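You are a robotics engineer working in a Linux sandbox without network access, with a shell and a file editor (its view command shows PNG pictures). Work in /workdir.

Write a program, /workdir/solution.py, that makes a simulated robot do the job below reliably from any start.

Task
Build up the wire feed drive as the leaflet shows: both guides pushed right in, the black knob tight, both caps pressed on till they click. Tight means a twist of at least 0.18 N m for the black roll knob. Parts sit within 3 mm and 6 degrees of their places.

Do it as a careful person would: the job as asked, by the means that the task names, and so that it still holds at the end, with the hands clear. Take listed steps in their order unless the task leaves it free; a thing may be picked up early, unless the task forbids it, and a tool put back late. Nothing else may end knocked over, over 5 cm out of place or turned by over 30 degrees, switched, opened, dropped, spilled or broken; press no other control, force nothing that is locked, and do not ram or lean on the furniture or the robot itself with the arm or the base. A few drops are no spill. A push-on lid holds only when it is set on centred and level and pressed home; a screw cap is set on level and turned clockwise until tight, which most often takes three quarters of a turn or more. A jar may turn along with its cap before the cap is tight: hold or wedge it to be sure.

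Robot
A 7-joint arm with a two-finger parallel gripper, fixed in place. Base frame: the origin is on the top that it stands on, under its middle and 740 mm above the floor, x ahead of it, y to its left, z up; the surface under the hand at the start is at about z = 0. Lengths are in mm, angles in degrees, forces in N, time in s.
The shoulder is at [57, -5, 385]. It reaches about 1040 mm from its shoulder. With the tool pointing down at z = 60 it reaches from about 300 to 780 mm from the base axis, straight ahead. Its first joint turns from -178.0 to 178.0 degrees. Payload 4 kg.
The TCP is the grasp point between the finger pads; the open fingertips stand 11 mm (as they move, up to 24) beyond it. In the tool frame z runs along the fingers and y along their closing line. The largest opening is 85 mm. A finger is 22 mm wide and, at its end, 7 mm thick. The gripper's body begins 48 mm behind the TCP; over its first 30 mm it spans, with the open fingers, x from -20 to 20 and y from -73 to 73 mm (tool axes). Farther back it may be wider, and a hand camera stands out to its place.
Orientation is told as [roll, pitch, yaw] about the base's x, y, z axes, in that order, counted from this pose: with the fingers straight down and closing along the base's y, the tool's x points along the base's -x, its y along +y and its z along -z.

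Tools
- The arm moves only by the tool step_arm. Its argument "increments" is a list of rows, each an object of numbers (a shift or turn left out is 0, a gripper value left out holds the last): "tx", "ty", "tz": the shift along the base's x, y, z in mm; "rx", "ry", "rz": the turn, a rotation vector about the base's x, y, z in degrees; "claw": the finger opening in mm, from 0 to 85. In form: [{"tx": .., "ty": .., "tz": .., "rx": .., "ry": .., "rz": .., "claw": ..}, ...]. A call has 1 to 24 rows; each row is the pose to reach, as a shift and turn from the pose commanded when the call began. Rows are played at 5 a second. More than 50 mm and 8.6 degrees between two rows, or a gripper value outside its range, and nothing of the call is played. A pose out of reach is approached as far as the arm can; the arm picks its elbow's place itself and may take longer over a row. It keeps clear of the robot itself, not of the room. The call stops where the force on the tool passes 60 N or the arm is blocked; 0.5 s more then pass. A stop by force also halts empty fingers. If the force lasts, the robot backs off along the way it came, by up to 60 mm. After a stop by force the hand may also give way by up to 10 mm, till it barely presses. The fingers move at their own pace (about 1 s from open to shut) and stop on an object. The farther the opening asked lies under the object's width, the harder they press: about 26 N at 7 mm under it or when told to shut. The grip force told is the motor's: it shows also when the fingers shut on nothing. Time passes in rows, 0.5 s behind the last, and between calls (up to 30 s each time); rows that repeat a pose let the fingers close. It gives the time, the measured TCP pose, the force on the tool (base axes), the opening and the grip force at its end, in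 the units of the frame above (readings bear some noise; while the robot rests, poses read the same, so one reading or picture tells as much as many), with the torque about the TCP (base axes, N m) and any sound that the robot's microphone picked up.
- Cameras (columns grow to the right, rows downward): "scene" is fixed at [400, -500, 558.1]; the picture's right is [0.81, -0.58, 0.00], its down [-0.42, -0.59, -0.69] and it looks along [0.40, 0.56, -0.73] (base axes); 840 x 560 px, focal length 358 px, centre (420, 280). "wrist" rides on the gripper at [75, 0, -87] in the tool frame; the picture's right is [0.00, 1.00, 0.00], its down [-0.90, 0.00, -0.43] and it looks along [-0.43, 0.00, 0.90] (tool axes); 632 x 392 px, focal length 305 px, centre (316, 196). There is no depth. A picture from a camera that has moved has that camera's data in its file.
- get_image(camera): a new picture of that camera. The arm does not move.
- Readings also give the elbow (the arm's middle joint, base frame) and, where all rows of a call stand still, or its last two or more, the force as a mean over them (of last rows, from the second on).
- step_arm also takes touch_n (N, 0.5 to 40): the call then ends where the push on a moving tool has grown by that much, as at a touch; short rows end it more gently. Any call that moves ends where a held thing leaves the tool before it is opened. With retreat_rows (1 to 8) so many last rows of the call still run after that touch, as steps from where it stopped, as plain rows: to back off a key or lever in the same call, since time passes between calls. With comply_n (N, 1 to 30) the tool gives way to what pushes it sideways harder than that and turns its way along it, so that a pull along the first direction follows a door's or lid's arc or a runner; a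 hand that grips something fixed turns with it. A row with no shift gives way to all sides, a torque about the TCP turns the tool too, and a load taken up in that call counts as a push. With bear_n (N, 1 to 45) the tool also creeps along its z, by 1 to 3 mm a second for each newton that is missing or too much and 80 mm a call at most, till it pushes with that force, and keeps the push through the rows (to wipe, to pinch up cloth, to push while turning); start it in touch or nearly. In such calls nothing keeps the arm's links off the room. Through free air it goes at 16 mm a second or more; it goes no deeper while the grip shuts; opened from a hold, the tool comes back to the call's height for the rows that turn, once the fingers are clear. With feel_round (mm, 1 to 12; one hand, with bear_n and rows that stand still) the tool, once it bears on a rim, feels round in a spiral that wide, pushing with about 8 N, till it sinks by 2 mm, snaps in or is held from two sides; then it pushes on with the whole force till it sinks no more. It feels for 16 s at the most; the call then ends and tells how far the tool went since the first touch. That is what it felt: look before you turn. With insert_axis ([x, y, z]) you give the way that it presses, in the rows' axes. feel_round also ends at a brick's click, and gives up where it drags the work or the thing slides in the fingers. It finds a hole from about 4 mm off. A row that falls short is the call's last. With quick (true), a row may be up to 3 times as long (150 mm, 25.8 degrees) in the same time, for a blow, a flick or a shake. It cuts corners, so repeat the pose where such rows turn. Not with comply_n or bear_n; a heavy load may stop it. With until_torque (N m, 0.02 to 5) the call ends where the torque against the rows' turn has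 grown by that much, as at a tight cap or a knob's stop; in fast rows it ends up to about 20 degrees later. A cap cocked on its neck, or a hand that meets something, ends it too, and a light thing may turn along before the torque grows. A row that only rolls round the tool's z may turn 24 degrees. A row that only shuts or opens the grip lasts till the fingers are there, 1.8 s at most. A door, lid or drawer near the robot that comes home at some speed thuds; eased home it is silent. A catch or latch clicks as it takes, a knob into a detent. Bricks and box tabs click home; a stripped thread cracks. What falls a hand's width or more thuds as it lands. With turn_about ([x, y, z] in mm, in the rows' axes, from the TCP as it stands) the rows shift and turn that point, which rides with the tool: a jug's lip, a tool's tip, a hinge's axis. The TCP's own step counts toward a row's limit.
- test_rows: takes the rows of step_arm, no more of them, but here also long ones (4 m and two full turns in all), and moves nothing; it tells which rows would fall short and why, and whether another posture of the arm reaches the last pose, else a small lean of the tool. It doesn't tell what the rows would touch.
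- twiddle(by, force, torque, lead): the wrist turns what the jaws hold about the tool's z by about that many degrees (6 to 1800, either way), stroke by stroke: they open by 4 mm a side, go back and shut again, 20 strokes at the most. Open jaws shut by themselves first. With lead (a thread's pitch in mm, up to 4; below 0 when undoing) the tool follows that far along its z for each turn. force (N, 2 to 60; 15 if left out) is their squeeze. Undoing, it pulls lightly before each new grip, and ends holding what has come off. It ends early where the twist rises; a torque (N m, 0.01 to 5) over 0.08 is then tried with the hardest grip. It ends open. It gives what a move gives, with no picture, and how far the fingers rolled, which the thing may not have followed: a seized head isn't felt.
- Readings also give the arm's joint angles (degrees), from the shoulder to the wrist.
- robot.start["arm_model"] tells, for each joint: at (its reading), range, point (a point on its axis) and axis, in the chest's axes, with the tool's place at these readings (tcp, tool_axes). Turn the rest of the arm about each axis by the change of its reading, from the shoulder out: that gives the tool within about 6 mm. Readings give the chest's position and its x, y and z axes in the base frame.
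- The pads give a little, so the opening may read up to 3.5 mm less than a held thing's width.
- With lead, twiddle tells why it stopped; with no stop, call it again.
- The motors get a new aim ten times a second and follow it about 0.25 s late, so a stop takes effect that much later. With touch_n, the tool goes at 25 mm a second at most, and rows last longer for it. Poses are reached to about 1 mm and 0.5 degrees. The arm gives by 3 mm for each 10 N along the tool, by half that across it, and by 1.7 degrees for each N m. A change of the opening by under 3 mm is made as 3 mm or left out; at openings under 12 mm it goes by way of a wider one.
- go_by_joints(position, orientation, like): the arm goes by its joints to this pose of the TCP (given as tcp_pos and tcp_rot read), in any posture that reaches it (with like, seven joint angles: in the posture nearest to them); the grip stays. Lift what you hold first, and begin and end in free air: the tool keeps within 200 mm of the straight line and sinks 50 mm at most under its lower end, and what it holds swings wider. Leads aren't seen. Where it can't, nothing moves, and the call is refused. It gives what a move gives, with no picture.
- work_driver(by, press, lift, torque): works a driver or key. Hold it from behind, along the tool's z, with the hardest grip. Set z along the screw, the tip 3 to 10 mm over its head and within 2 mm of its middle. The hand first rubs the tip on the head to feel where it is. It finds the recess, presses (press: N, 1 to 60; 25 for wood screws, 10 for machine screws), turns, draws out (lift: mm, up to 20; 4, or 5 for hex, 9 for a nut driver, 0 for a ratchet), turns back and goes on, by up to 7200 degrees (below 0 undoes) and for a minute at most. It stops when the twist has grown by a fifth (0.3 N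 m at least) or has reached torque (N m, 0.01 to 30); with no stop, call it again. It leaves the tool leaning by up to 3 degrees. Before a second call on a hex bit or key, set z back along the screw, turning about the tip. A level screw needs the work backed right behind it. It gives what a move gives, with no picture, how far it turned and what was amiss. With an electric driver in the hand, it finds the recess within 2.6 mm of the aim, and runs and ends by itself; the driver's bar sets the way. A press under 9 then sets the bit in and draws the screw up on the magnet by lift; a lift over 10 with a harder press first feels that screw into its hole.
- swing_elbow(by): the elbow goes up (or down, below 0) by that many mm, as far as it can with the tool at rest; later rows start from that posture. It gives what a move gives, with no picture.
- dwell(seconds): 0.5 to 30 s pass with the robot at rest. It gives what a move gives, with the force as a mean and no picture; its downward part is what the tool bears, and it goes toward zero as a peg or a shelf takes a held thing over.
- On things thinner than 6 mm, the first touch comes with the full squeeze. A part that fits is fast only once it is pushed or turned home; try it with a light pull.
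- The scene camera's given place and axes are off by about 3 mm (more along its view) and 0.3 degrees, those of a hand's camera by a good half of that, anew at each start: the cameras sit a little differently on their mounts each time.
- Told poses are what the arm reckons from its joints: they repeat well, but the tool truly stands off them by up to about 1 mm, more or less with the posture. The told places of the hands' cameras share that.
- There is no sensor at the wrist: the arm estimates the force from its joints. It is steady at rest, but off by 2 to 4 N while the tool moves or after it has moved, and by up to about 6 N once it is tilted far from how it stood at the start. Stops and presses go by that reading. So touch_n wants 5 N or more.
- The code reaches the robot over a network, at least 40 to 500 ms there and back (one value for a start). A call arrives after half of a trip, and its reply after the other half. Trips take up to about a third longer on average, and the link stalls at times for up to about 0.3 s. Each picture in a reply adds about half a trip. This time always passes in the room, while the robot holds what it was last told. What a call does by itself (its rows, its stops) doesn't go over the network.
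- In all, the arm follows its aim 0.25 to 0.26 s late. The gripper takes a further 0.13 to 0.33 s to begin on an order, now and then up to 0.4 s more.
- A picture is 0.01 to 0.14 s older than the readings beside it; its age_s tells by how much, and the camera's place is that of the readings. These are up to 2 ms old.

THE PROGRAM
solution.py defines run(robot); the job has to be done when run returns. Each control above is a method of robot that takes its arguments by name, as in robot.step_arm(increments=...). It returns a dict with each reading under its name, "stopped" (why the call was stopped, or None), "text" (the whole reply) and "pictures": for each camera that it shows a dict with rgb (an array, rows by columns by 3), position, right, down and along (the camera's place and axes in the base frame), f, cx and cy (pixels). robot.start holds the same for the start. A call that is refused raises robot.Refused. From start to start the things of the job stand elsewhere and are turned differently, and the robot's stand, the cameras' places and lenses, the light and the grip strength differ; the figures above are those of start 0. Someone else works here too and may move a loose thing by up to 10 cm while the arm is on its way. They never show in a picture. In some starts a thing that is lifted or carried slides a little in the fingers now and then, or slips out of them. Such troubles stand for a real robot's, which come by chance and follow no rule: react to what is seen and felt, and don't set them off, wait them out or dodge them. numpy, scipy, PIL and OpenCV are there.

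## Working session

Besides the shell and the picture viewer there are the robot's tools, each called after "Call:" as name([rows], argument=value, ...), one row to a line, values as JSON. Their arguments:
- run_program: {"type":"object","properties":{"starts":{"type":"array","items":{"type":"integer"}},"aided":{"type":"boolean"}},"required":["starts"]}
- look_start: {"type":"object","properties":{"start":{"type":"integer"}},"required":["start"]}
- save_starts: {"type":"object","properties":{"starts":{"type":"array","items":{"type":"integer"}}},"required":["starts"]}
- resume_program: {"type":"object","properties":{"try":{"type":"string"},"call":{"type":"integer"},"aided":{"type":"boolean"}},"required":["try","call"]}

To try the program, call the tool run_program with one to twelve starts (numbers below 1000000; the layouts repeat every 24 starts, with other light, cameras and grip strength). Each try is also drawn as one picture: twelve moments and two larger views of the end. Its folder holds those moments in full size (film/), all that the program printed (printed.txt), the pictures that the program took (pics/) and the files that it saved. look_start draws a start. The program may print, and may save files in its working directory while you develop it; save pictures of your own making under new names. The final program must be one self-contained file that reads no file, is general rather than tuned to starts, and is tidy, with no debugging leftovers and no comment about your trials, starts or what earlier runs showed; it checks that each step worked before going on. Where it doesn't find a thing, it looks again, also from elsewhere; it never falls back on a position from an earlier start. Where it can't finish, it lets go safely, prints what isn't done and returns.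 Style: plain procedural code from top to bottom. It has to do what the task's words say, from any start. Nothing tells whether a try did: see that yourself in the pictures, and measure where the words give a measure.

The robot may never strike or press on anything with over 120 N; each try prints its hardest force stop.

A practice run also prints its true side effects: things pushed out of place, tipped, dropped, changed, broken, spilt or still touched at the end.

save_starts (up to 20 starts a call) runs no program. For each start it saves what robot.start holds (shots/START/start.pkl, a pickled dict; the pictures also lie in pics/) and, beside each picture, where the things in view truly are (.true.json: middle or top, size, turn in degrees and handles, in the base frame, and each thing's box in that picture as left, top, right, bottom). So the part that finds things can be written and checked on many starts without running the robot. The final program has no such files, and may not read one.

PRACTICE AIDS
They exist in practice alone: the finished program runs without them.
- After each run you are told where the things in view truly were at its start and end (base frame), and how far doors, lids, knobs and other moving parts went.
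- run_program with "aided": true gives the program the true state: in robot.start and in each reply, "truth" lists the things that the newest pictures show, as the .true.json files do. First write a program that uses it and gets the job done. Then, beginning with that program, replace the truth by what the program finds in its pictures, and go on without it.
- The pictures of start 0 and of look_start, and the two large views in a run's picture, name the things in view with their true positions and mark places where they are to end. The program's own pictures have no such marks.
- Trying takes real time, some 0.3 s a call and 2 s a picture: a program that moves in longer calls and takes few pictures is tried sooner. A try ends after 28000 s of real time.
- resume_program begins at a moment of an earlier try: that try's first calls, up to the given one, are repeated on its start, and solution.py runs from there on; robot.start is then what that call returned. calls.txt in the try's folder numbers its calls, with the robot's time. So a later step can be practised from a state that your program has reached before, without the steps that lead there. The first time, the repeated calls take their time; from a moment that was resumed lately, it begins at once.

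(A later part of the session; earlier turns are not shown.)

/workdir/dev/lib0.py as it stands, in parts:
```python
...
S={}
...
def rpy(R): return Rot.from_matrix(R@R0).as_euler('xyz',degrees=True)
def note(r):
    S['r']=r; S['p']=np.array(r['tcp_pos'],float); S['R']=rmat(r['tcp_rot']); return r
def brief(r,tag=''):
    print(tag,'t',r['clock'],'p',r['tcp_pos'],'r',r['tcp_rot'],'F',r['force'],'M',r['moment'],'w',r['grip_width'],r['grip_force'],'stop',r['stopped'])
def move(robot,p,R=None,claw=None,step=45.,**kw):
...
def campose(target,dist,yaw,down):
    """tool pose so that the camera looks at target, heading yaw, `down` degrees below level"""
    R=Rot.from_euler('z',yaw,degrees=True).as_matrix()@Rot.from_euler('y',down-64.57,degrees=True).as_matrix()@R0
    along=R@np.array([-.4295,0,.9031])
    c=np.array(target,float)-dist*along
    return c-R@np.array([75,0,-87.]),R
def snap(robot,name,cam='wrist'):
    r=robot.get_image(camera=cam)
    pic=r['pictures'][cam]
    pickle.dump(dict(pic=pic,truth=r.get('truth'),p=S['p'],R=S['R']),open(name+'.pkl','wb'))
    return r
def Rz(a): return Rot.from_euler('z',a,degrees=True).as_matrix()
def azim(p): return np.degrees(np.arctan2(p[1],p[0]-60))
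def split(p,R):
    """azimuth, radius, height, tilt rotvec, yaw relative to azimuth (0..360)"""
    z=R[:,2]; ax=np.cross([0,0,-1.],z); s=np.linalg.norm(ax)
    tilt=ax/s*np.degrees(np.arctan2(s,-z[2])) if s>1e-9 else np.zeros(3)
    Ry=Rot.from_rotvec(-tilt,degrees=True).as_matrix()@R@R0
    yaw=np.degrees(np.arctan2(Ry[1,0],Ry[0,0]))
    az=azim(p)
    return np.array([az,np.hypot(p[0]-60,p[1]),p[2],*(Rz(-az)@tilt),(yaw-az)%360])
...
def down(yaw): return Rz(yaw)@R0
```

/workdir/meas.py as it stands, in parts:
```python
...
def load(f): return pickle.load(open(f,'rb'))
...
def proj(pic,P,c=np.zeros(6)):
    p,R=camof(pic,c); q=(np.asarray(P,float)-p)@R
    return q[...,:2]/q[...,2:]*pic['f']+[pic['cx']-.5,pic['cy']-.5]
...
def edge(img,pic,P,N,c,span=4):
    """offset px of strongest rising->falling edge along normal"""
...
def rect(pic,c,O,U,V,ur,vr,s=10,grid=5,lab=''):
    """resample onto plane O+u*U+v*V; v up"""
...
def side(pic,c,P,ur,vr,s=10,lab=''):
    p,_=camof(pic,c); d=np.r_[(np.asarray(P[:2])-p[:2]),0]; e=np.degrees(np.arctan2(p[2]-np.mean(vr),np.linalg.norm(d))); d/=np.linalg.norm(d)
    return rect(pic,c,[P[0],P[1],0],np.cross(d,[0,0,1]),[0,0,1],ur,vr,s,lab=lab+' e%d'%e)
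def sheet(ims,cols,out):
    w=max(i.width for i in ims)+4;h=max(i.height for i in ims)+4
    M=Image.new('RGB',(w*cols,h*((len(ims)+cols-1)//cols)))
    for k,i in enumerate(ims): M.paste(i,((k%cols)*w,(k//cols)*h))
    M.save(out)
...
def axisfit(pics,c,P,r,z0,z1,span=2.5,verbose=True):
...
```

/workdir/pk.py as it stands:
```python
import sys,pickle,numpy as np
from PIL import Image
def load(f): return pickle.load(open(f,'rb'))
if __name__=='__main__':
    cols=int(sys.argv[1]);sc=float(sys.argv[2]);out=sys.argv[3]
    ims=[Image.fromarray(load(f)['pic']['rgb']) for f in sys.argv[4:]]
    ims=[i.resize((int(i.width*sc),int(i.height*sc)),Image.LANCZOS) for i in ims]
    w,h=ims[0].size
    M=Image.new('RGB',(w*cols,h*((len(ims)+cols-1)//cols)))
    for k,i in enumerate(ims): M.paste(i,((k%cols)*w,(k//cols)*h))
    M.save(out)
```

View /workdir/v/a.png

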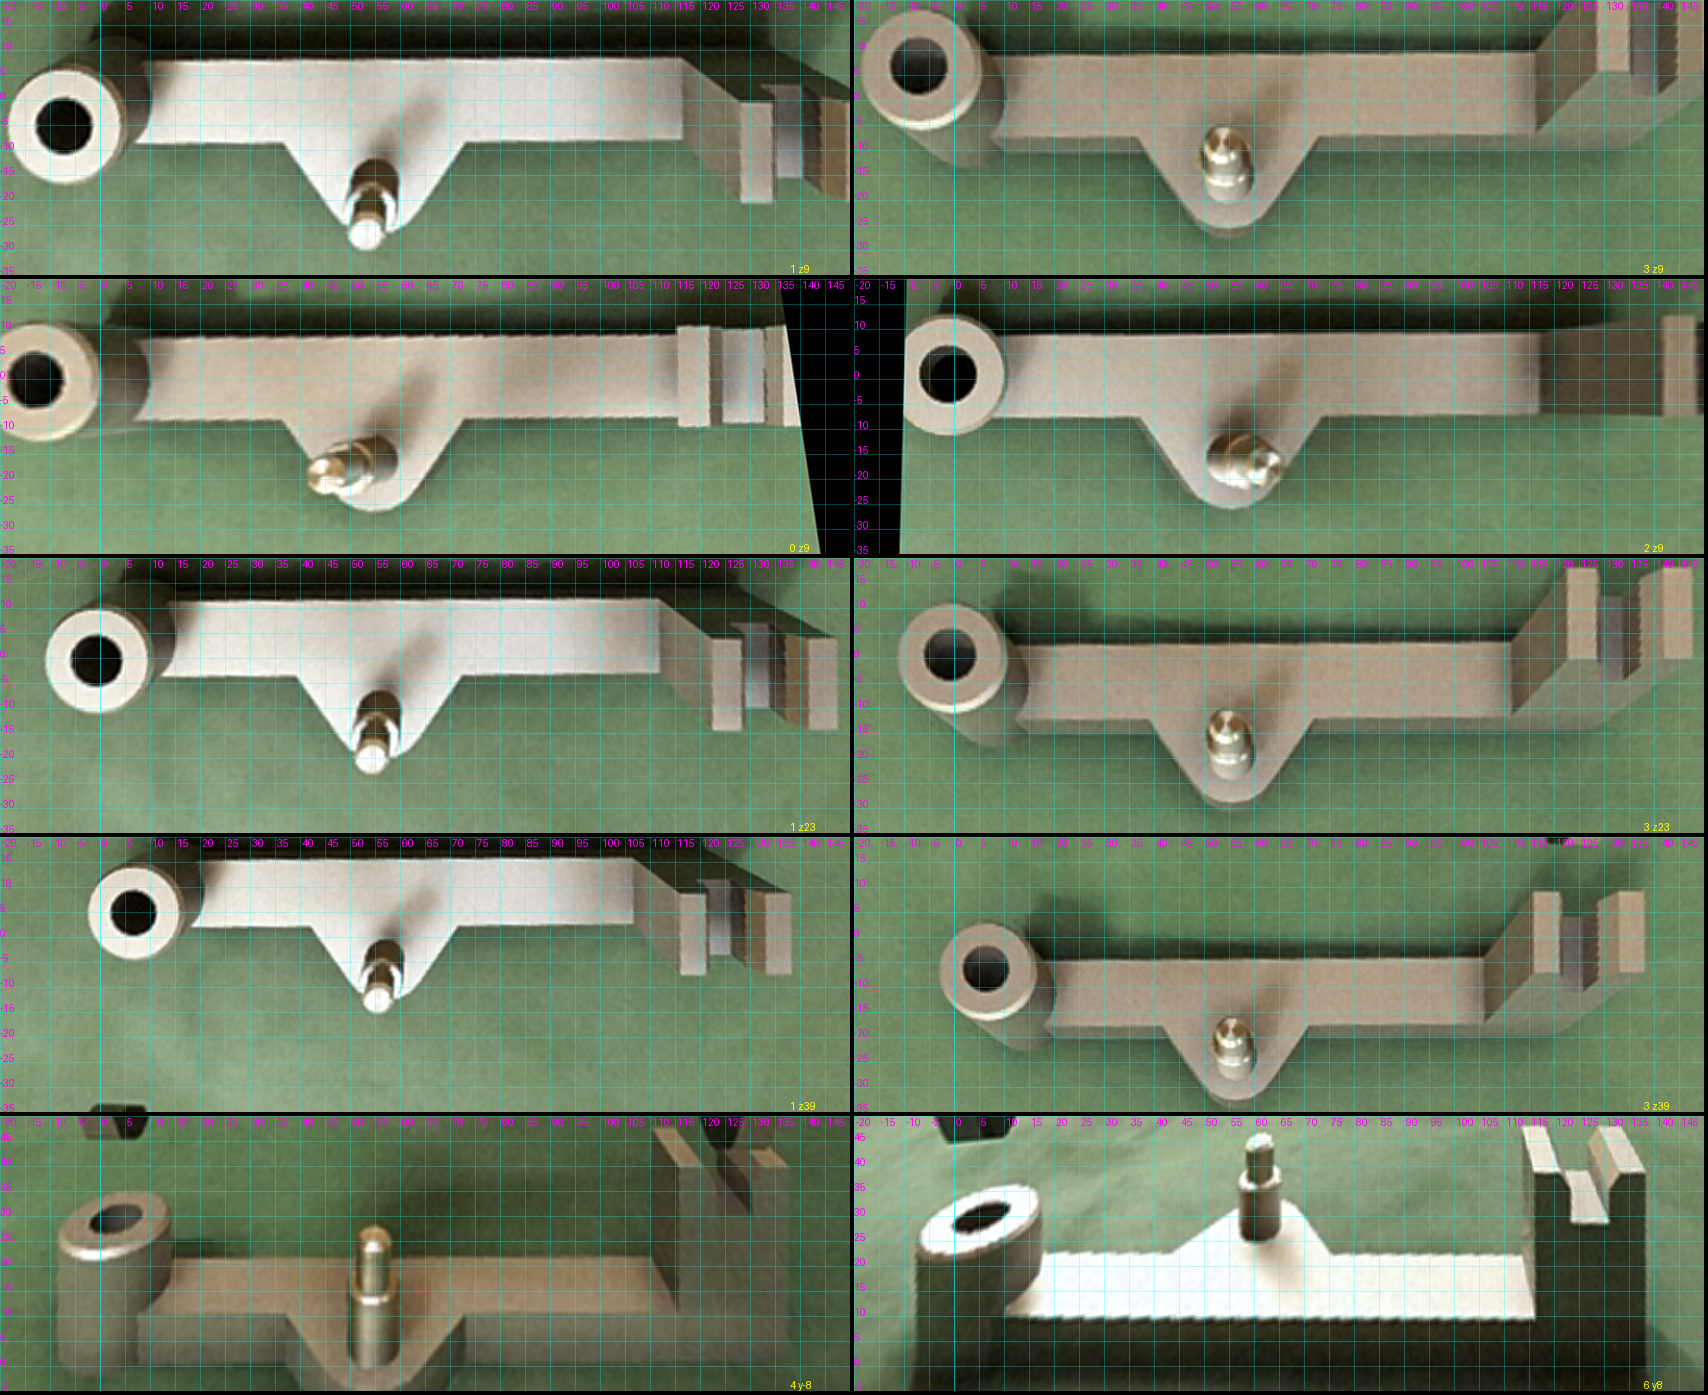

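View /workdir/v/b.png

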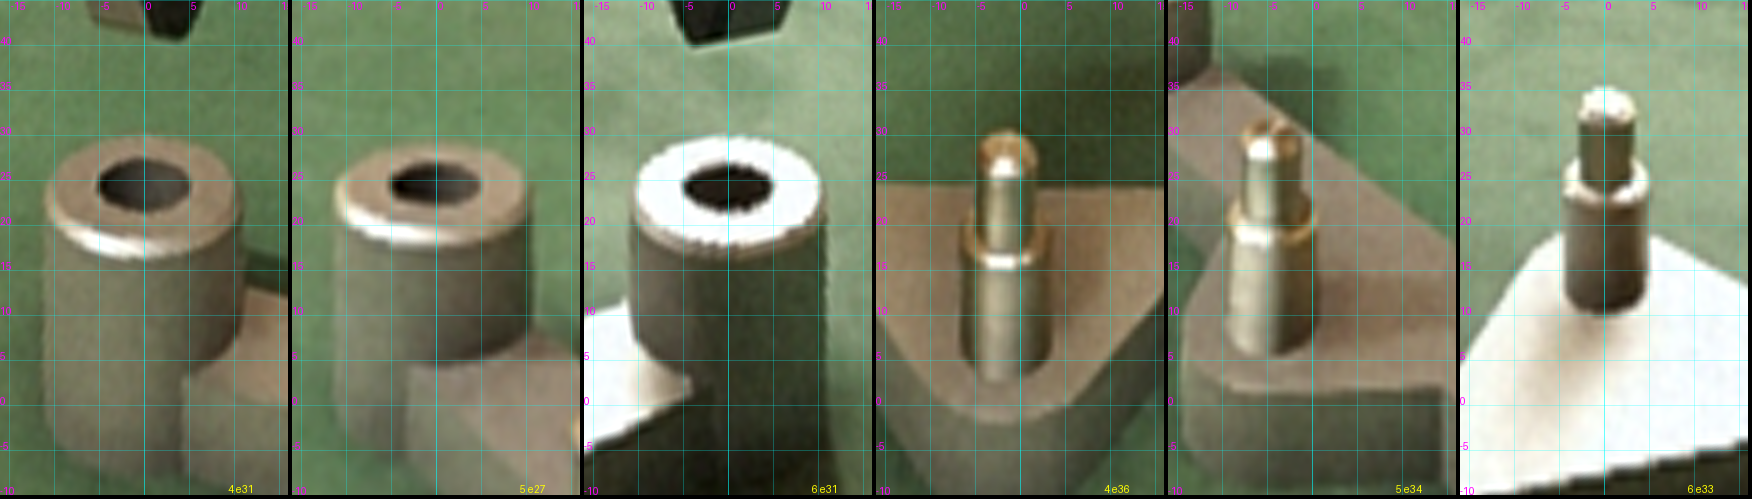

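```bash
cd /workdir; cat >> dev/lib0.py <<'E'
def fk(q):
    m=S['model']; R=np.eye(3); t=np.zeros(3); pts=[]; axes=[]
    for P,A,a,b in zip(np.array(m['point']),np.array(m['axis']),q,m['at']):
        pts.append(R@P+t+S['chest']); axes.append(R@A)
        Rj=Rot.from_rotvec(A/np.linalg.norm(A)*np.radians(a-b)).as_matrix()
        t=t+R@(P-Rj@P); R=R@Rj
    return R@m['tcp']+t+S['chest'],R@np.array(m['tool_axes']).T,np.array(pts),np.array(axes)
def ik(p,R,q3=0.):
    c=split(np.array(p,float),R)
    q=np.array([c[0],50,q3,85,0,45,c[6]-180.]); free=[0,1,3,4,5,6]
    for it in range(60):
        pp,RR,pts,ax=fk(q)
        e=np.r_[p-pp,300*Rot.from_matrix(R@RR.T).as_rotvec()]
        if np.linalg.norm(e)<.3: break
        J=np.r_[np.cross(ax,pp-pts).T,300*ax.T][:,free]
        dq=np.degrees(J.T@np.linalg.solve(J@J.T+100*np.eye(6),e))
        q[free]+=dq*min(1,20/np.abs(dq).max())
    q[6]=(q[6]+180)%360-180
    return q,np.linalg.norm(e)
def start(robot):
    note(robot.start); S['model']=robot.start['arm_model']; S['chest']=np.array(robot.start['chest position'])
def travel(robot,p,R):
    q,e=ik(p,R)
    r=note(robot.go_by_joints(position=[float(a) for a in p],orientation=[float(a) for a in rpy(R)],like=[float(a) for a in q]))
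    print('travel',q.round(),r['joint angles'],r['clock'],(S['p']-p).round(1),Rot.from_matrix(S['R']@R.T).as_rotvec(degrees=True).round(2))
    return r
def step(robot,rows,tag='',**kw):
    r=note(robot.step_arm(increments=rows,**kw)); brief(r,tag); return r
E
cat > dev/e4.py <<'E'
def run(robot):
    start(robot)
    H=np.array([521,-295,0.]); az=azim(H)
    for j,(rel,z) in enumerate(((30,150),(120,190),(210,150),(300,130))):
        travel(robot,H+[0,0,z],down(az+rel)); snap(robot,'H%d'%j)
    travel(robot,H+[0,0,180],down(az+300))
    def views(nm,P,rels,h=75,tilted=()):
        P=np.array(P,float); az=azim(P)
        for j,rel in enumerate(rels):
            yaw=az+rel
            p=np.array([P[0],P[1],h])+Rz(yaw)@[20,0,0]
            if j==0: travel(robot,p+[0,0,80],down(yaw))
            travel(robot,p,down(yaw))
            snap(robot,'%s%d'%(nm,j))
        for j,(rel,dist,dn) in enumerate(tilted):
            p,R=campose(P,dist,az+rel,dn)
            travel(robot,p+[0,0,60],R); move(robot,p,R); step(robot,[{}])
            snap(robot,'%s%d'%(nm,j+len(rels)))
        move(robot,S['p']+[0,0,80])
    views('ten',[601,-21,10],(277,187,97,10),60,((97,160,30),(277,160,30),(320,160,30)))
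    views('roll',[493,-171,6],(330,200,20),60,((300,150,30),))
    views('knob',[448,-49,12],(20,180),55,((90,140,25),))
    travel(robot,np.array([520,40,60.]),down(90))
    for k in range(3): step(robot,[{}],'zero')
    for k in range(5): step(robot,[{'tx':.3}],'x+.3')
    for k in range(5): step(robot,[{'tx':-.3},{'tx':-.3}],'x-.3')
    for k in range(3): step(robot,[{'ty':.3}],'y+.3')
    for k in range(3): step(robot,[{'rz':.3}],'rz+.3')
    for k in range(2): step(robot,[{'rx':.3}],'rx+.3')
    for w in (60,40,20,0):
        r=step(robot,[{'claw':w}],'claw'); snap(robot,'claw%d'%w)
        r=step(robot,[{'tz':-25},{'tz':-50}],'touch',touch_n=6); print(r['text'])
        step(robot,[{},{},{}],'zero')
        move(robot,[520,40,60.]); brief(S['r'],'up')
    robot.get_image(camera='scene')
E
cat dev/lib0.py dev/e4.py > solution.py
```

```text
(no output)
```

Call:
run_program(starts=[0], aided=true)

```text
start 0: the program ran to its end; ended at 187 s after 96 calls; force stops 0; side effects: none; picture: runs/008_start0/film.png
truly, at the start (base frame, mm): square-bored drive roll middle [493.0, -171.0, 6.0], turned 29.0 degrees; pressure arm middle [788.0, -243.0, 20.0], turned -138.0 degrees; pressure roller middle [669.0, -256.0, 6.0], turned -135.0 degrees; blue inlet guide middle [313.0, -305.0, 18.0], turned 90.0 degrees; brass outlet guide middle [317.0, -245.0, 18.0], turned -90.0 degrees; orange-knobbed tensioner middle [601.0, -21.0, 10.0], turned -85.0 degrees; black roll knob middle [448.0, -49.0, 12.0], turned 57.0 degrees; red pivot cap middle [293.0, -161.0, 8.0], turned 146.0 degrees; yellow axle cap middle [359.0, -177.0, 8.0], turned -61.0 degrees
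truly, at the end (base frame, mm): square-bored drive roll middle [493.0, -171.0, 6.0], turned 29.0 degrees; pressure arm middle [788.0, -243.0, 20.0], turned -138.0 degrees; pressure roller middle [669.0, -256.0, 6.0], turned -135.0 degrees; blue inlet guide middle [313.0, -305.0, 18.0], turned 90.0 degrees; brass outlet guide middle [317.0, -245.0, 18.0], turned -90.0 degrees; orange-knobbed tensioner middle [601.0, -21.0, 10.0], turned -85.0 degrees; black roll knob middle [448.0, -49.0, 12.0], turned 57.0 degrees; red pivot cap middle [293.0, -161.0, 8.0], turned 146.0 degrees; yellow axle cap middle [359.0, -177.0, 8.0], turned -61.0 degrees
 -1.5, -0.6] M [0.17, 0.3, -0.02] w 40.5 0.1 stop None
up t 174.8 p [518.8, 40.5, 60.0] r [-0.1, -0.5, 91.1] F [0.3, -0.8, -2.9] M [0.02, 0.08, -0.12] w 40.5 0.2 stop None
claw t 176.2 p [518.9, 40.7, 60.2] r [-0.1, -0.5, 91.1] F [0.2, -1.1, -3.1] M [0.05, 0.03, -0.1] w 20.3 0.0 stop None
touch t 178.7 p [520.1, 40.2, 24.4] r [-0.1, -0.4, 91.1] F [0.9, 0.1, -0.2] M [0.09, 0.25, 0.04] w 20.3 0.1 stop stopped in row 2: the force on the tool changed by as much as was asked; the commanded pose now lies on the row's line, as far along as the tool got
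clock: 178.7
tcp_pos: [520.1, 40.2, 24.4]
tcp_rot: [-0.1, -0.4, 91.1]
force: [0.9, 0.1, -0.2]
moment: [0.09, 0.25, 0.04]
grip_width: 20.3
grip_force: 0.1
joint angles: [5.6, 55.0, 1.6, 103.3, -4.8, 21.6, -89.1]
elbow: [404.0, 27.9, 626.1]
joints allow a turn about the tool's z of: [140.0, -330.0]
chest position: [0.0, 0.0, 384.9]
chest axes: [[1.0, 0.0, 0.0], [0.0, 1.0, 0.0], [0.0, 0.0, 1.0]]
stopped in row 2: the force on the tool changed by as much as was asked; the commanded pose now lies on the row's line, as far along as the tool got
zero t 179.9 p [519.8, 40.0, 24.4] r [-0.1, -0.5, 91.1] F [0.8, -0.4, -0.6] M [0.12, 0.24, 0.03] w 20.3 0.1 stop None
up t 180.7 p [518.8, 40.4, 59.7] r [-0.2, -0.5, 91.1] F [0.2, 1.1, -2.8] M [-0.14, -0.06, 0.01] w 20.3 0.0 stop None
claw t 182.1 p [519.5, 40.1, 60.1] r [-0.2, -0.5, 91.1] F [-0.5, 1.4, -2.7] M [-0.15, -0.13, -0.01] w 0.0 19.9 stop None
touch t 184.7 p [519.7, 40.3, 24.1] r [-0.1, -0.4, 91.1] F [-0.1, -0.5, 0.0] M [0.12, 0.16, -0.01] w 0.0 19.1 stop stopped in row 2: the force on the tool changed by as much as was asked; the commanded pose now lies on the row's line, as far along as the tool got
clock: 184.7
tcp_pos: [519.7, 40.3, 24.1]
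tcp_rot: [-0.1, -0.4, 91.1]
force: [-0.1, -0.5, 0.0]
moment: [0.12, 0.16, -0.01]
grip_width: 0.0
grip_force: 19.1
joint angles: [5.9, 55.0, 2.0, 103.4, -5.6, 21.5, -88.3]
elbow: [403.8, 30.0, 626.1]
joints allow a turn about the tool's z of: [140.0, -330.0]
chest position: [0.0, 0.0, 384.9]
chest axes: [[1.0, 0.0, 0.0], [0.0, 1.0, 0.0], [0.0, 0.0, 1.0]]
stopped in row 2: the force on the tool changed by as much as was asked; the commanded pose now lies on the row's line, as far along as the tool got
zero t 185.9 p [519.7, 40.3, 24.1] r [-0.1, -0.5, 91.1] F [0.1, -0.6, -0.3] M [0.13, 0.16, -0.01] w 0.0 19.7 stop None
up t 186.7 p [519.3, 40.0, 59.8] r [-0.2, -0.5, 91.1] F [1.4, -0.4, -3.2] M [0.03, 0.16, -0.01] w 0.0 19.7 stop None
```

```bash
cd /workdir; grep -E "^(travel|zero|x|y|r[zx]|claw|touch|up)" runs/008_start0/printed.txt | cut -c1-150; python3 pk.py 3 1 v/a.png runs/008_start0/{ten{0,1,2,3,4,5,6},roll{0,1,2,3},knob2,claw{40,20,0}}.pkl
```

```text
travel [ -33.   48.    0.   84.   -0.   49. -150.] [-31.7, 47.7, 1.7, 83.9, -1.7, 48.3, -148.7] 15.3 [ 0.1  0.2 -0.7] [-0.   -0.1  -0.08]
travel [-33.  44.   0.  82.  -0.  54. -60.] [-32.8, 44.4, 0.1, 81.8, -0.1, 53.8, -59.7] 20.7 [ 0.4 -0.5  0.3] [0.   0.   0.02]
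travel [-33.  48.   0.  84.  -0.  49.  30.] [-32.7, 47.8, 0.1, 83.6, -0.3, 48.6, 30.3] 26.1 [ 0.4 -0.4  0.1] [ 0.1  -0.1  -0.08]
travel [-33.  50.   0.  84.  -0.  46. 120.] [-32.7, 49.6, 0.0, 84.3, 0.1, 46.1, 120.1] 31.6 [0.1 0.4 0. ] [-0.1   0.    0.12]
travel [-33.  45.   0.  82.  -0.  52. 120.] [-33.0, 45.2, -0.5, 82.5, 0.5, 52.2, 119.8] 32.8 [ 0.2 -0.4 -0.2] [-0.1  -0.1   0.12]
travel [-4. 48.  0. 85. -0. 47. 99.] [-3.7, 48.3, 1.0, 84.9, -0.7, 46.7, 99.6] 35.0 [-0.4  0.2  0. ] [-0.29 -0.12 -0.08]
travel [-4. 56.  0. 86. -0. 38. 99.] [-4.1, 56.4, 0.4, 85.8, -0.2, 37.7, 99.1] 36.3 [-0.3  0.3 -0.5] [-0.19 -0.12 -0.18]
travel [-3. 55.  0. 91. -0. 35.  7.] [-2.6, 54.6, 0.3, 90.8, -0.8, 34.5, 8.1] 41.8 [-0.1 -0.2 -0.3] [ 0.2   0.02 -0.08]
travel [ -0.  56.   0.  87.  -0.  37. -85.] [0.7, 55.9, 1.8, 86.9, -2.8, 37.1, -82.6] 47.3 [-0.4  0.4  0.2] [ 0.21 -0.08  0.12]
travel [  -2.   58.    0.   81.   -0.   41. -170.] [-0.9, 57.9, 1.9, 81.5, -2.3, 40.6, -168.3] 52.6 [ 0.2  0.1 -0.3] [-0.1  -0.01  0.22]
travel [-22.  61.   0.  71. -33.  68. -45.] [-21.9, 61.3, 0.0, 71.0, -32.8, 68.7, -45.5] 59.7 [-0.2  0.1 -0.3] [-0.1   0.32  0.05]
travel [19. 57.  0. 83. 41. 57. 48.] [19.0, 56.8, 0.1, 82.8, 40.6, 57.6, 48.1] 67.0 [0.5 0.2 0.3] [-0.03 -0.   -0.18]
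travel [ 16.  47.   0. 115.  92.  29.  35.] [17.0, 46.7, 1.0, 114.5, 91.3, 28.3, 34.8] 72.2 [-0.2  0.3  0.1] [ 0.05  0.05 -0.08]
travel [-23.  43.   0.  98.  -0.  39. 151.] [-24.1, 42.8, -2.1, 98.3, 2.5, 39.0, 149.1] 81.5 [-0.3 -0.   0.3] [-0.2   0.09  0.05]
travel [-23.  52.   0.  99.  -0.  29. 151.] [-23.4, 52.0, -1.0, 99.1, 2.0, 29.0, 149.5] 82.8 [ 0.1  0.5 -0.4] [-0.12  0.16  0.05]
travel [-23.  50.   0. 107.  -0.  24.  21.] [-22.3, 49.6, 0.1, 106.6, 0.3, 23.8, 20.4] 90.3 [-0.1  0.5  0.1] [-0.2   0.11 -0.15]
travel [ -21.   52.    0.   99.   -0.   29. -161.] [-19.9, 51.9, 1.5, 99.0, -2.1, 29.0, -158.9] 100.3 [-0.2 -0.3 -0.4] [-0.2   0.01  0.05]
travel [  3.  48.   0. 115.  71.  37.  30.] [3.0, 47.9, 0.3, 114.9, 71.2, 36.3, 29.6] 110.8 [-0.1 -0.3 -0.1] [ 0.08 -0.07 -0.09]
travel [  -6.   37.    0.  113.   -0.   29. -161.] [-3.5, 37.5, 4.0, 113.1, -4.5, 29.7, -156.5] 124.2 [-0.3 -0.2  0. ] [-0.16  0.27 -0.  ]
travel [  -6.   48.    0.  114.   -0.   18. -161.] [-5.3, 48.5, 1.5, 113.7, -3.0, 18.1, -158.0] 125.6 [ 0.1 -0.2  0. ] [-0.16  0.27 -0.  ]
travel [ -7.  47.   0. 121.  -0.  12.   0.] [-7.5, 46.9, -0.5, 121.5, 2.9, 11.5, -2.9] 134.4 [0.  0.1 0. ] [-0.21 -0.07 -0.  ]
travel [-36.  52.   0. 107. -45.  52. -23.] [-35.6, 52.0, 0.0, 106.8, -44.7, 52.5, -23.8] 137.7 [ 0.5 -0.1  0. ] [-0.05  0.16  0.03]
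travel [  5.  51.   0. 104.  -0.  26. -95.] [5.7, 50.6, 1.3, 103.5, -2.4, 26.2, -92.5] 144.8 [ 0.1  0.1 -0.2] [-0.   0.2  0.1]
zero t 145.6 p [520.2, 40.1, 59.8] r [0.2, -0.1, 90.1] F [1.6, -2.8, -3.1] M [0.48, 0.16, -0.04] w 85.1 0.1 stop None
zero t 146.4 p [520.2, 40.1, 59.9] r [0.2, -0.1, 90.1] F [1.4, -2.9, -3.1] M [0.49, 0.13, -0.04] w 85.1 0.0 stop None
zero t 147.2 p [520.2, 40.1, 59.9] r [0.2, -0.1, 90.1] F [1.4, -2.9, -3.0] M [0.48, 0.13, -0.03] w 85.1 0.0 stop None
x+.3 t 148.0 p [520.2, 40.1, 59.9] r [0.2, -0.1, 90.1] F [1.4, -3.0, -3.2] M [0.51, 0.14, -0.03] w 85.1 0.1 stop None
x+.3 t 148.8 p [520.2, 40.1, 59.9] r [0.2, -0.1, 90.1] F [1.5, -3.0, -3.1] M [0.5, 0.15, -0.03] w 85.1 0.0 stop None
x+.3 t 149.6 p [521.0, 39.3, 59.9] r [0.2, -0.1, 90.1] F [1.8, -2.0, -2.9] M [0.38, 0.21, -0.05] w 85.1 0.0 stop None
x+.3 t 150.4 p [520.9, 39.4, 59.8] r [0.2, -0.1, 90.1] F [1.9, -2.1, -3.0] M [0.38, 0.24, -0.06] w 85.1 0.0 stop None
x+.3 t 151.2 p [521.5, 40.4, 59.7] r [0.2, -0.1, 90.1] F [1.3, -2.2, -3.1] M [0.37, 0.19, -0.09] w 85.1 0.1 stop None
x-.3 t 152.2 p [521.4, 40.3, 59.7] r [0.2, -0.1, 90.1] F [1.2, -2.3, -3.0] M [0.37, 0.17, -0.09] w 85.1 0.1 stop None
x-.3 t 153.2 p [521.5, 40.3, 59.7] r [0.2, -0.1, 90.1] F [1.3, -2.3, -2.9] M [0.37, 0.2, -0.08] w 85.1 0.1 stop None
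x-.3 t 154.2 p [520.9, 39.6, 59.9] r [0.2, -0.1, 90.1] F [1.5, -2.1, -3.3] M [0.37, 0.22, -0.04] w 85.1 0.0 stop None
x-.3 t 155.2 p [520.2, 40.2, 59.7] r [0.2, -0.1, 90.1] F [1.9, -2.1, -3.1] M [0.29, 0.3, -0.04] w 85.1 0.0 stop None
x-.3 t 156.2 p [520.2, 40.2, 59.7] r [0.2, -0.1, 90.1] F [2.0, -2.1, -3.3] M [0.3, 0.31, -0.06] w 85.1 0.0 stop None
y+.3 t 157.0 p [520.2, 40.2, 59.7] r [0.2, -0.1, 90.1] F [1.9, -2.1, -3.2] M [0.3, 0.29, -0.05] w 85.1 0.1 stop None
y+.3 t 157.8 p [520.2, 40.2, 59.7] r [0.2, -0.1, 90.1] F [1.8, -2.0, -3.3] M [0.26, 0.28, -0.05] w 85.1 0.1 stop None
y+.3 t 158.6 p [520.2, 40.2, 59.7] r [0.2, -0.1, 90.1] F [1.9, -2.2, -3.3] M [0.3, 0.31, -0.04] w 85.1 0.1 stop None
rz+.3 t 159.4 p [520.1, 40.7, 59.7] r [0.2, -0.1, 90.1] F [1.6, -1.9, -4.2] M [0.23, 0.36, -0.05] w 85.1 0.0 stop None
rz+.3 t 160.2 p [520.1, 40.7, 59.6] r [0.2, -0.1, 90.6] F [1.7, -1.4, -4.0] M [0.18, 0.36, -0.01] w 85.1 0.1 stop None
rz+.3 t 161.0 p [520.1, 40.7, 59.6] r [0.2, -0.1, 90.6] F [1.7, -1.4, -3.9] M [0.16, 0.37, -0.01] w 85.1 0.0 stop None
rx+.3 t 161.8 p [520.1, 40.7, 59.6] r [0.2, -0.1, 90.6] F [1.5, -1.5, -4.1] M [0.19, 0.32, -0.02] w 85.1 0.1 stop None
rx+.3 t 162.6 p [520.0, 40.6, 59.6] r [-0.1, -0.5, 91.1] F [1.6, -1.0, -3.9] M [0.13, 0.34, 0.02] w 85.1 0.1 stop None
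claw t 164.0 p [520.0, 40.6, 59.6] r [-0.1, -0.5, 91.1] F [1.7, -1.1, -3.9] M [0.14, 0.34, 0.03] w 60.4 0.0 stop None
touch t 166.8 p [519.9, 41.2, 19.0] r [-0.1, -0.4, 91.1] F [0.8, -0.9, -0.9] M [-0.03, 0.14, 0.05] w 60.4 0.2 stop stopped in row 2: the force on the 
zero t 168.0 p [519.9, 41.2, 19.0] r [-0.1, -0.4, 91.1] F [0.7, -1.0, -1.4] M [-0.03, 0.12, 0.04] w 60.4 0.1 stop None
up t 168.8 p [520.2, 39.5, 59.7] r [-0.2, -0.5, 91.1] F [1.4, -0.4, -4.1] M [0.06, 0.22, -0.14] w 60.4 0.0 stop None
claw t 170.0 p [519.9, 39.5, 59.7] r [-0.1, -0.5, 91.1] F [0.8, -0.4, -3.3] M [0.07, 0.12, -0.13] w 40.5 0.0 stop None
touch t 172.6 p [520.8, 39.6, 22.3] r [-0.1, -0.4, 91.1] F [1.4, -1.4, -0.1] M [0.12, 0.29, 0.01] w 40.5 0.3 stop stopped in row 2: the force on the t
zero t 173.8 p [520.8, 39.6, 22.4] r [-0.1, -0.5, 91.1] F [1.6, -1.5, -0.6] M [0.17, 0.3, -0.02] w 40.5 0.1 stop None
up t 174.8 p [518.8, 40.5, 60.0] r [-0.1, -0.5, 91.1] F [0.3, -0.8, -2.9] M [0.02, 0.08, -0.12] w 40.5 0.2 stop None
claw t 176.2 p [518.9, 40.7, 60.2] r [-0.1, -0.5, 91.1] F [0.2, -1.1, -3.1] M [0.05, 0.03, -0.1] w 20.3 0.0 stop None
touch t 178.7 p [520.1, 40.2, 24.4] r [-0.1, -0.4, 91.1] F [0.9, 0.1, -0.2] M [0.09, 0.25, 0.04] w 20.3 0.1 stop stopped in row 2: the force on the to
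zero t 179.9 p [519.8, 40.0, 24.4] r [-0.1, -0.5, 91.1] F [0.8, -0.4, -0.6] M [0.12, 0.24, 0.03] w 20.3 0.1 stop None
up t 180.7 p [518.8, 40.4, 59.7] r [-0.2, -0.5, 91.1] F [0.2, 1.1, -2.8] M [-0.14, -0.06, 0.01] w 20.3 0.0 stop None
claw t 182.1 p [519.5, 40.1, 60.1] r [-0.2, -0.5, 91.1] F [-0.5, 1.4, -2.7] M [-0.15, -0.13, -0.01] w 0.0 19.9 stop None
touch t 184.7 p [519.7, 40.3, 24.1] r [-0.1, -0.4, 91.1] F [-0.1, -0.5, 0.0] M [0.12, 0.16, -0.01] w 0.0 19.1 stop stopped in row 2: the force on the 
zero t 185.9 p [519.7, 40.3, 24.1] r [-0.1, -0.5, 91.1] F [0.1, -0.6, -0.3] M [0.13, 0.16, -0.01] w 0.0 19.7 stop None
up t 186.7 p [519.3, 40.0, 59.8] r [-0.2, -0.5, 91.1] F [1.4, -0.4, -3.2] M [0.03, 0.16, -0.01] w 0.0 19.7 stop None
```

View /workdir/v/a.png

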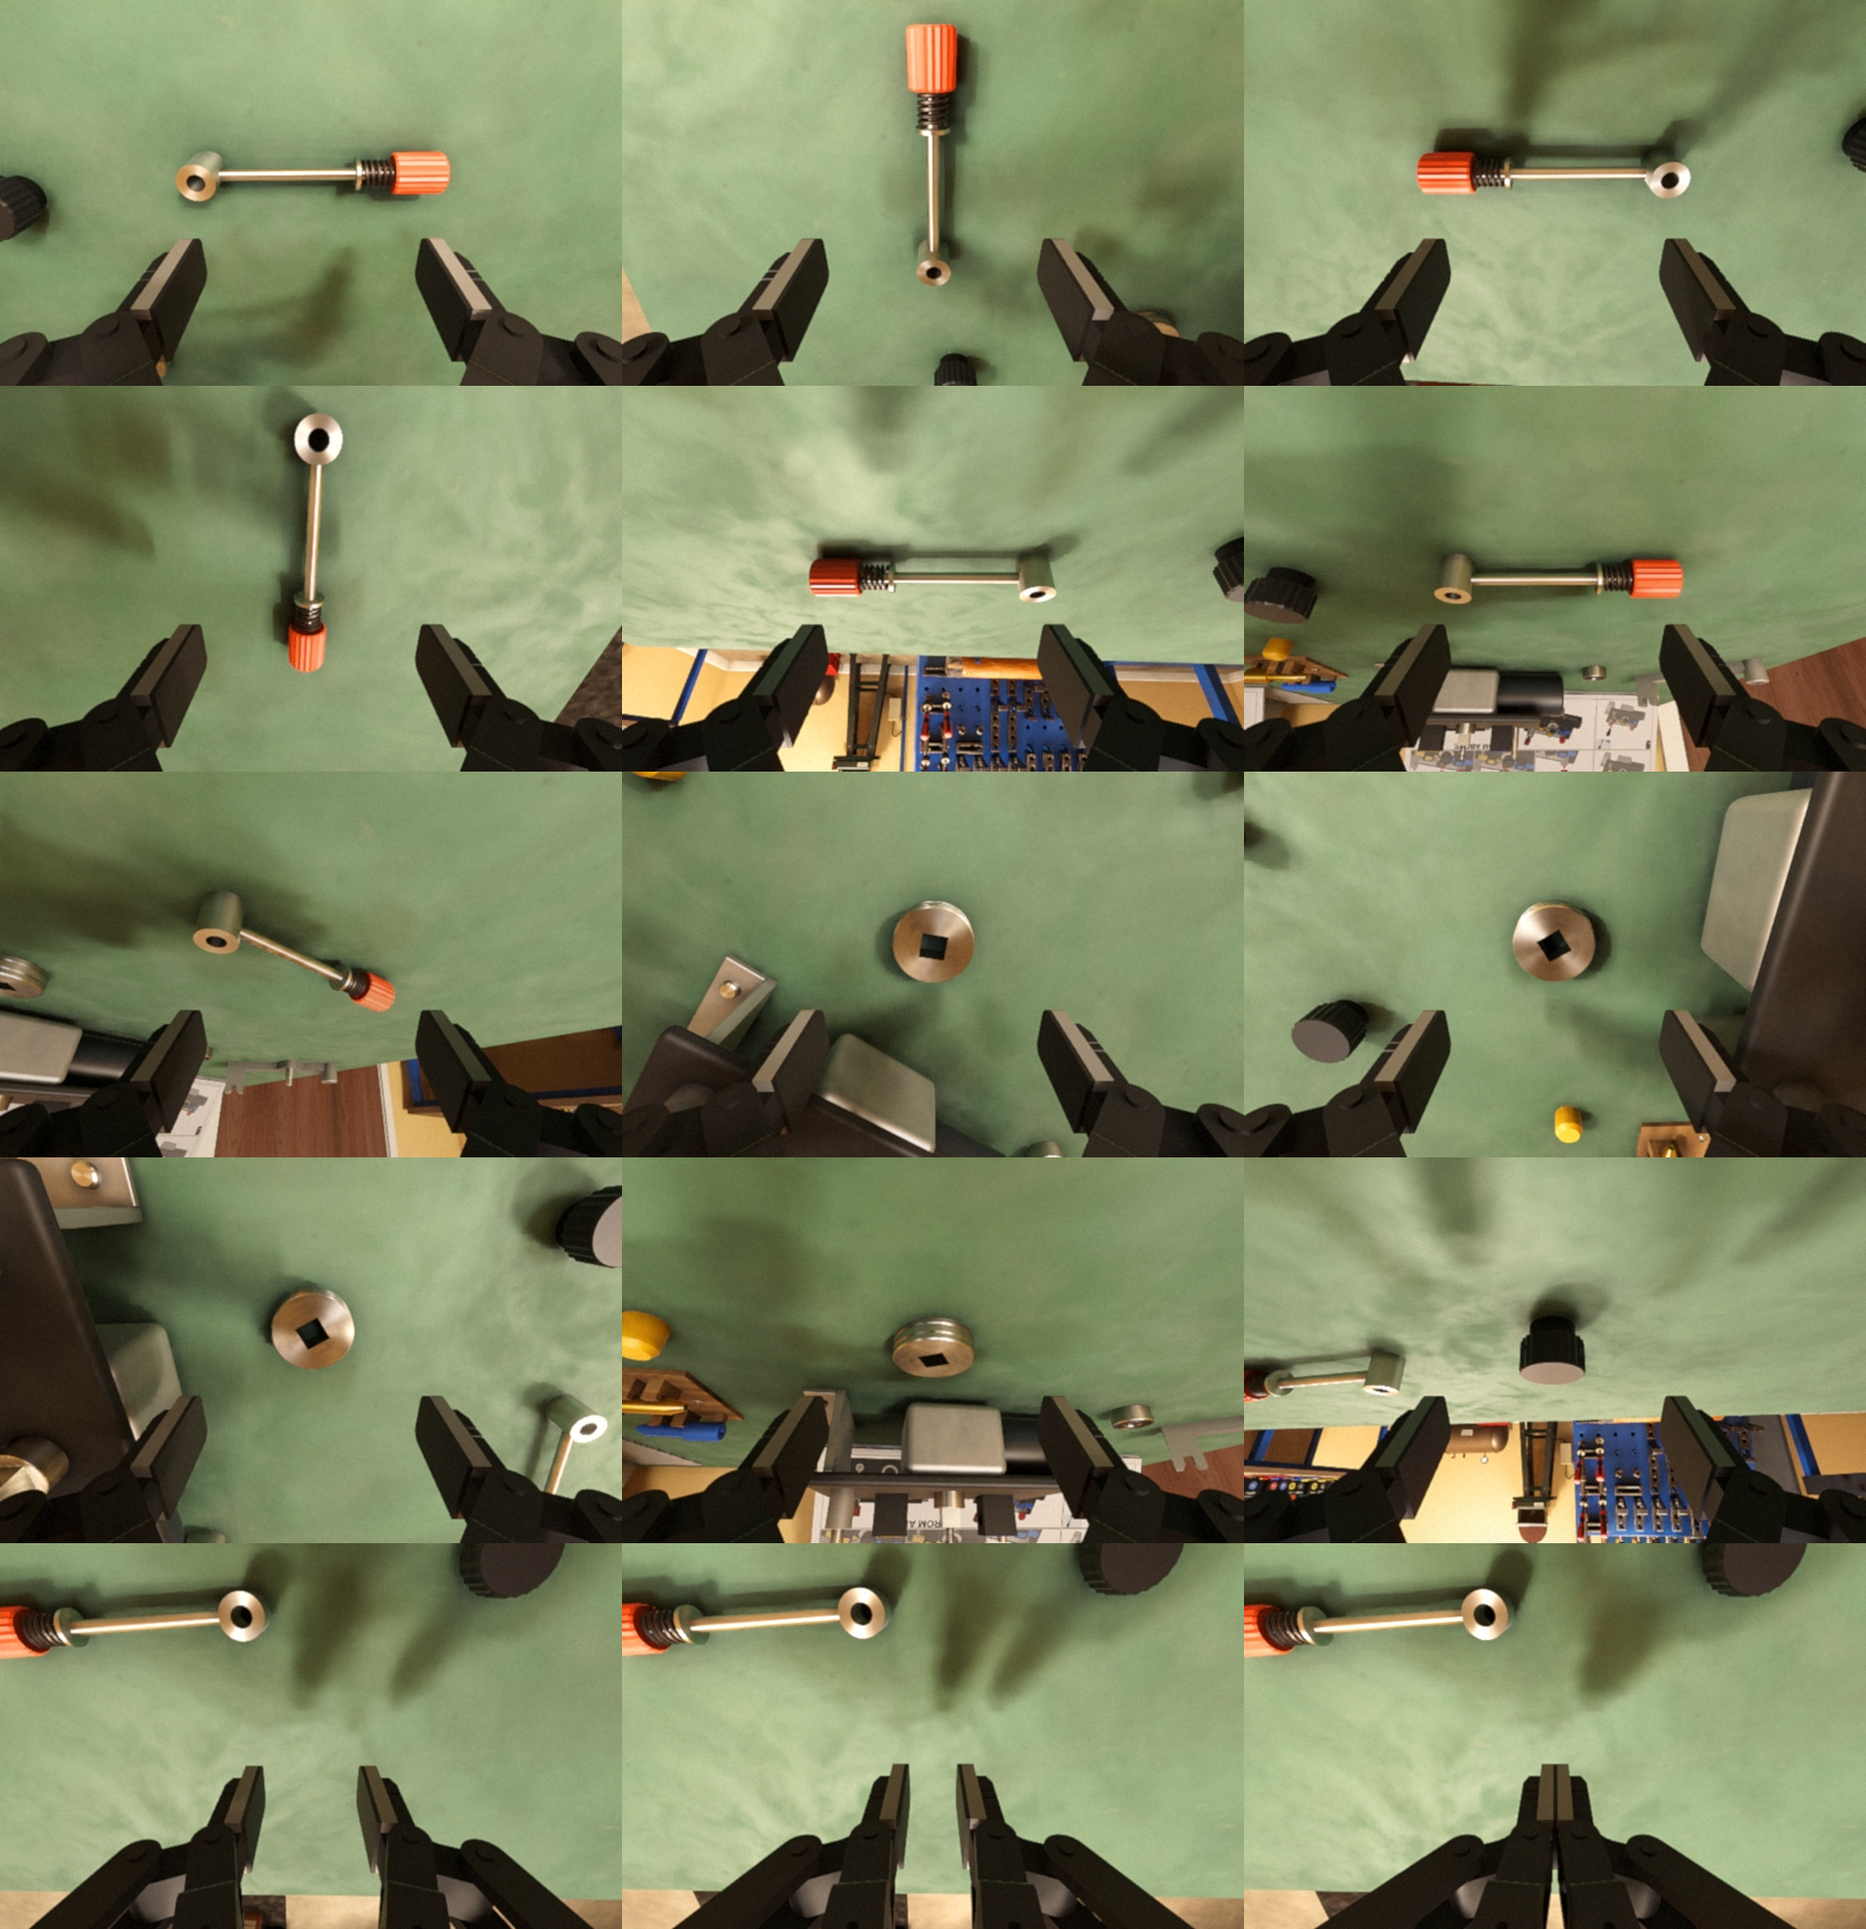

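```bash
cd /workdir; cat >> meas.py <<'E'
def sq(cx,cy,z,yaw,a,b):
    s=np.linspace(-.8,.8,9);P=[];N=[]
    for sg in (1,-1):
        P+=[(sg*a,t*b) for t in s];N+=[(sg,0)]*9
        P+=[(t*a,sg*b) for t in s];N+=[(0,sg)]*9
    R=Rz(yaw)
    return np.c_[np.array(P),np.zeros(36)]@R.T+[cx,cy,z],np.c_[np.array(N),np.zeros(36)]@R.T
def calib(pics,h):
    x=np.r_[h[0],h[1],89.8,h[2],0.2,np.zeros(6)]
    def lab(y,k):
        o=Rz(y[3])@[80*k-40,0,0]; return sq(y[0]+o[0],y[1]+o[1],y[2],y[3],9+y[4],7+y[4])
    for span in (12,8,5,3,3):
        obs=[]
        for i,p in enumerate(pics):
            for k in (0,1):
                P,N=lab(x,k); f=p['rgb'].astype(float)
                q,n,st=edge(f[...,2] if k==0 else f[...,0],p,P,N,x[5:],span); obs.append((i,k,q,n,st>60))
        def r(y): return np.concatenate([(((proj(pics[i],lab(y,k)[0],y[5:])-q)*n).sum(1))*ok for i,k,q,n,ok in obs]+[y[5:8]/2,y[8:]/.2])
        s=least_squares(r,x,loss='soft_l1',f_scale=.3);x=s.x
    print(x.round(2),s.fun.std()); return x
E
cat > m4.py <<'E'
from meas import *
x=calib([load(f'runs/008_start0/H{k}.pkl')['pic'] for k in range(4)],(521,-295,180)); c=x[5:]; np.save('v/x0.npy',x)
pics=[load(f'runs/008_start0/ten{k}.pkl')['pic'] for k in range(7)]
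R=Rz(-85);C=np.array([601,-21,0.])
b=axisfit(pics,c,C+R@[0,-53.5,0],9,4,16);print(R.T@(np.r_[b,0]-C))
O=np.r_[b,0];X,Y,Z=R.T
ims=[rect(pics[k],c,O+[0,0,z],Y,-X,(-20,125),(-18,18),6,5,lab=f'{k} z{z}') for k,z in ((0,10),(2,10),(1,10),(3,10),(0,20),(2,20))]
ims+=[rect(pics[k],c,O,Y,Z,(-20,125),(-8,28),6,5,lab=f'{k} side') for k in (4,5)]
c1=np.load('v/x1.npy')[9:]
pics=[load(f'runs/007_start1/rack{k}.pkl')['pic'] for k in range(7)]
X,Y,Z=np.eye(3)
ims+=[rect(pics[k],c1,[315,y,18.3],X,Y,(-45,45),(-14,14),9,5,lab=f'{k}') for k,y in ((1,-305),(3,-305),(1,-245),(3,-245))]
ims+=[rect(pics[k],c1,[315,y,0],X,Z,(-45,45),(-2,30),9,5,lab=f'{k}') for k,y in ((4,-245),(6,-305))]
sheet(ims,2,'v/a.png')
ims=[]
p=load('runs/008_start0/knob2.pkl')['pic']; ims.append(side(p,c,(448,-49),(-24,24),(-10,36),9))
p=load('runs/008_start0/roll3.pkl')['pic']; ims.append(side(p,c,(493,-171),(-24,24),(-15,31),9))
p=load('runs/008_start0/roll1.pkl')['pic']; ims.append(rect(p,c,(493,-171,12),Rz(29)[:,0],Rz(29)[:,1],(-24,24),(-23,23),9))
p=load('runs/008_start0/knob1.pkl')['pic']; ims.append(rect(p,c,(448,-49,24),X,Y,(-24,24),(-23,23),9))
p=load('runs/007_start1/roller1.pkl')['pic']; ims.append(rect(p,c1,(371,-156,12),X,Y,(-24,24),(-23,23),9))
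for nm,P in (('roller',(371,-156)),('yel',(442,-111)),('red',(299,-167))):
    p=load(f'runs/007_start1/{nm}3.pkl')['pic']; ims.append(side(p,c1,P,(-24,24),(-15,31),9))
sheet(ims,4,'v/b.png')
E
python3 m4.py
```

```text
[ 520.61 -293.67   90.98  180.1     0.28   -0.38    0.15    0.07   -0.14    0.1     0.03] 0.15063583186800084
res [ 0.08 -0.15 -0.3  -0.  ] width 17.98
[ -1.19816322 -52.50063833   0.        ]
```

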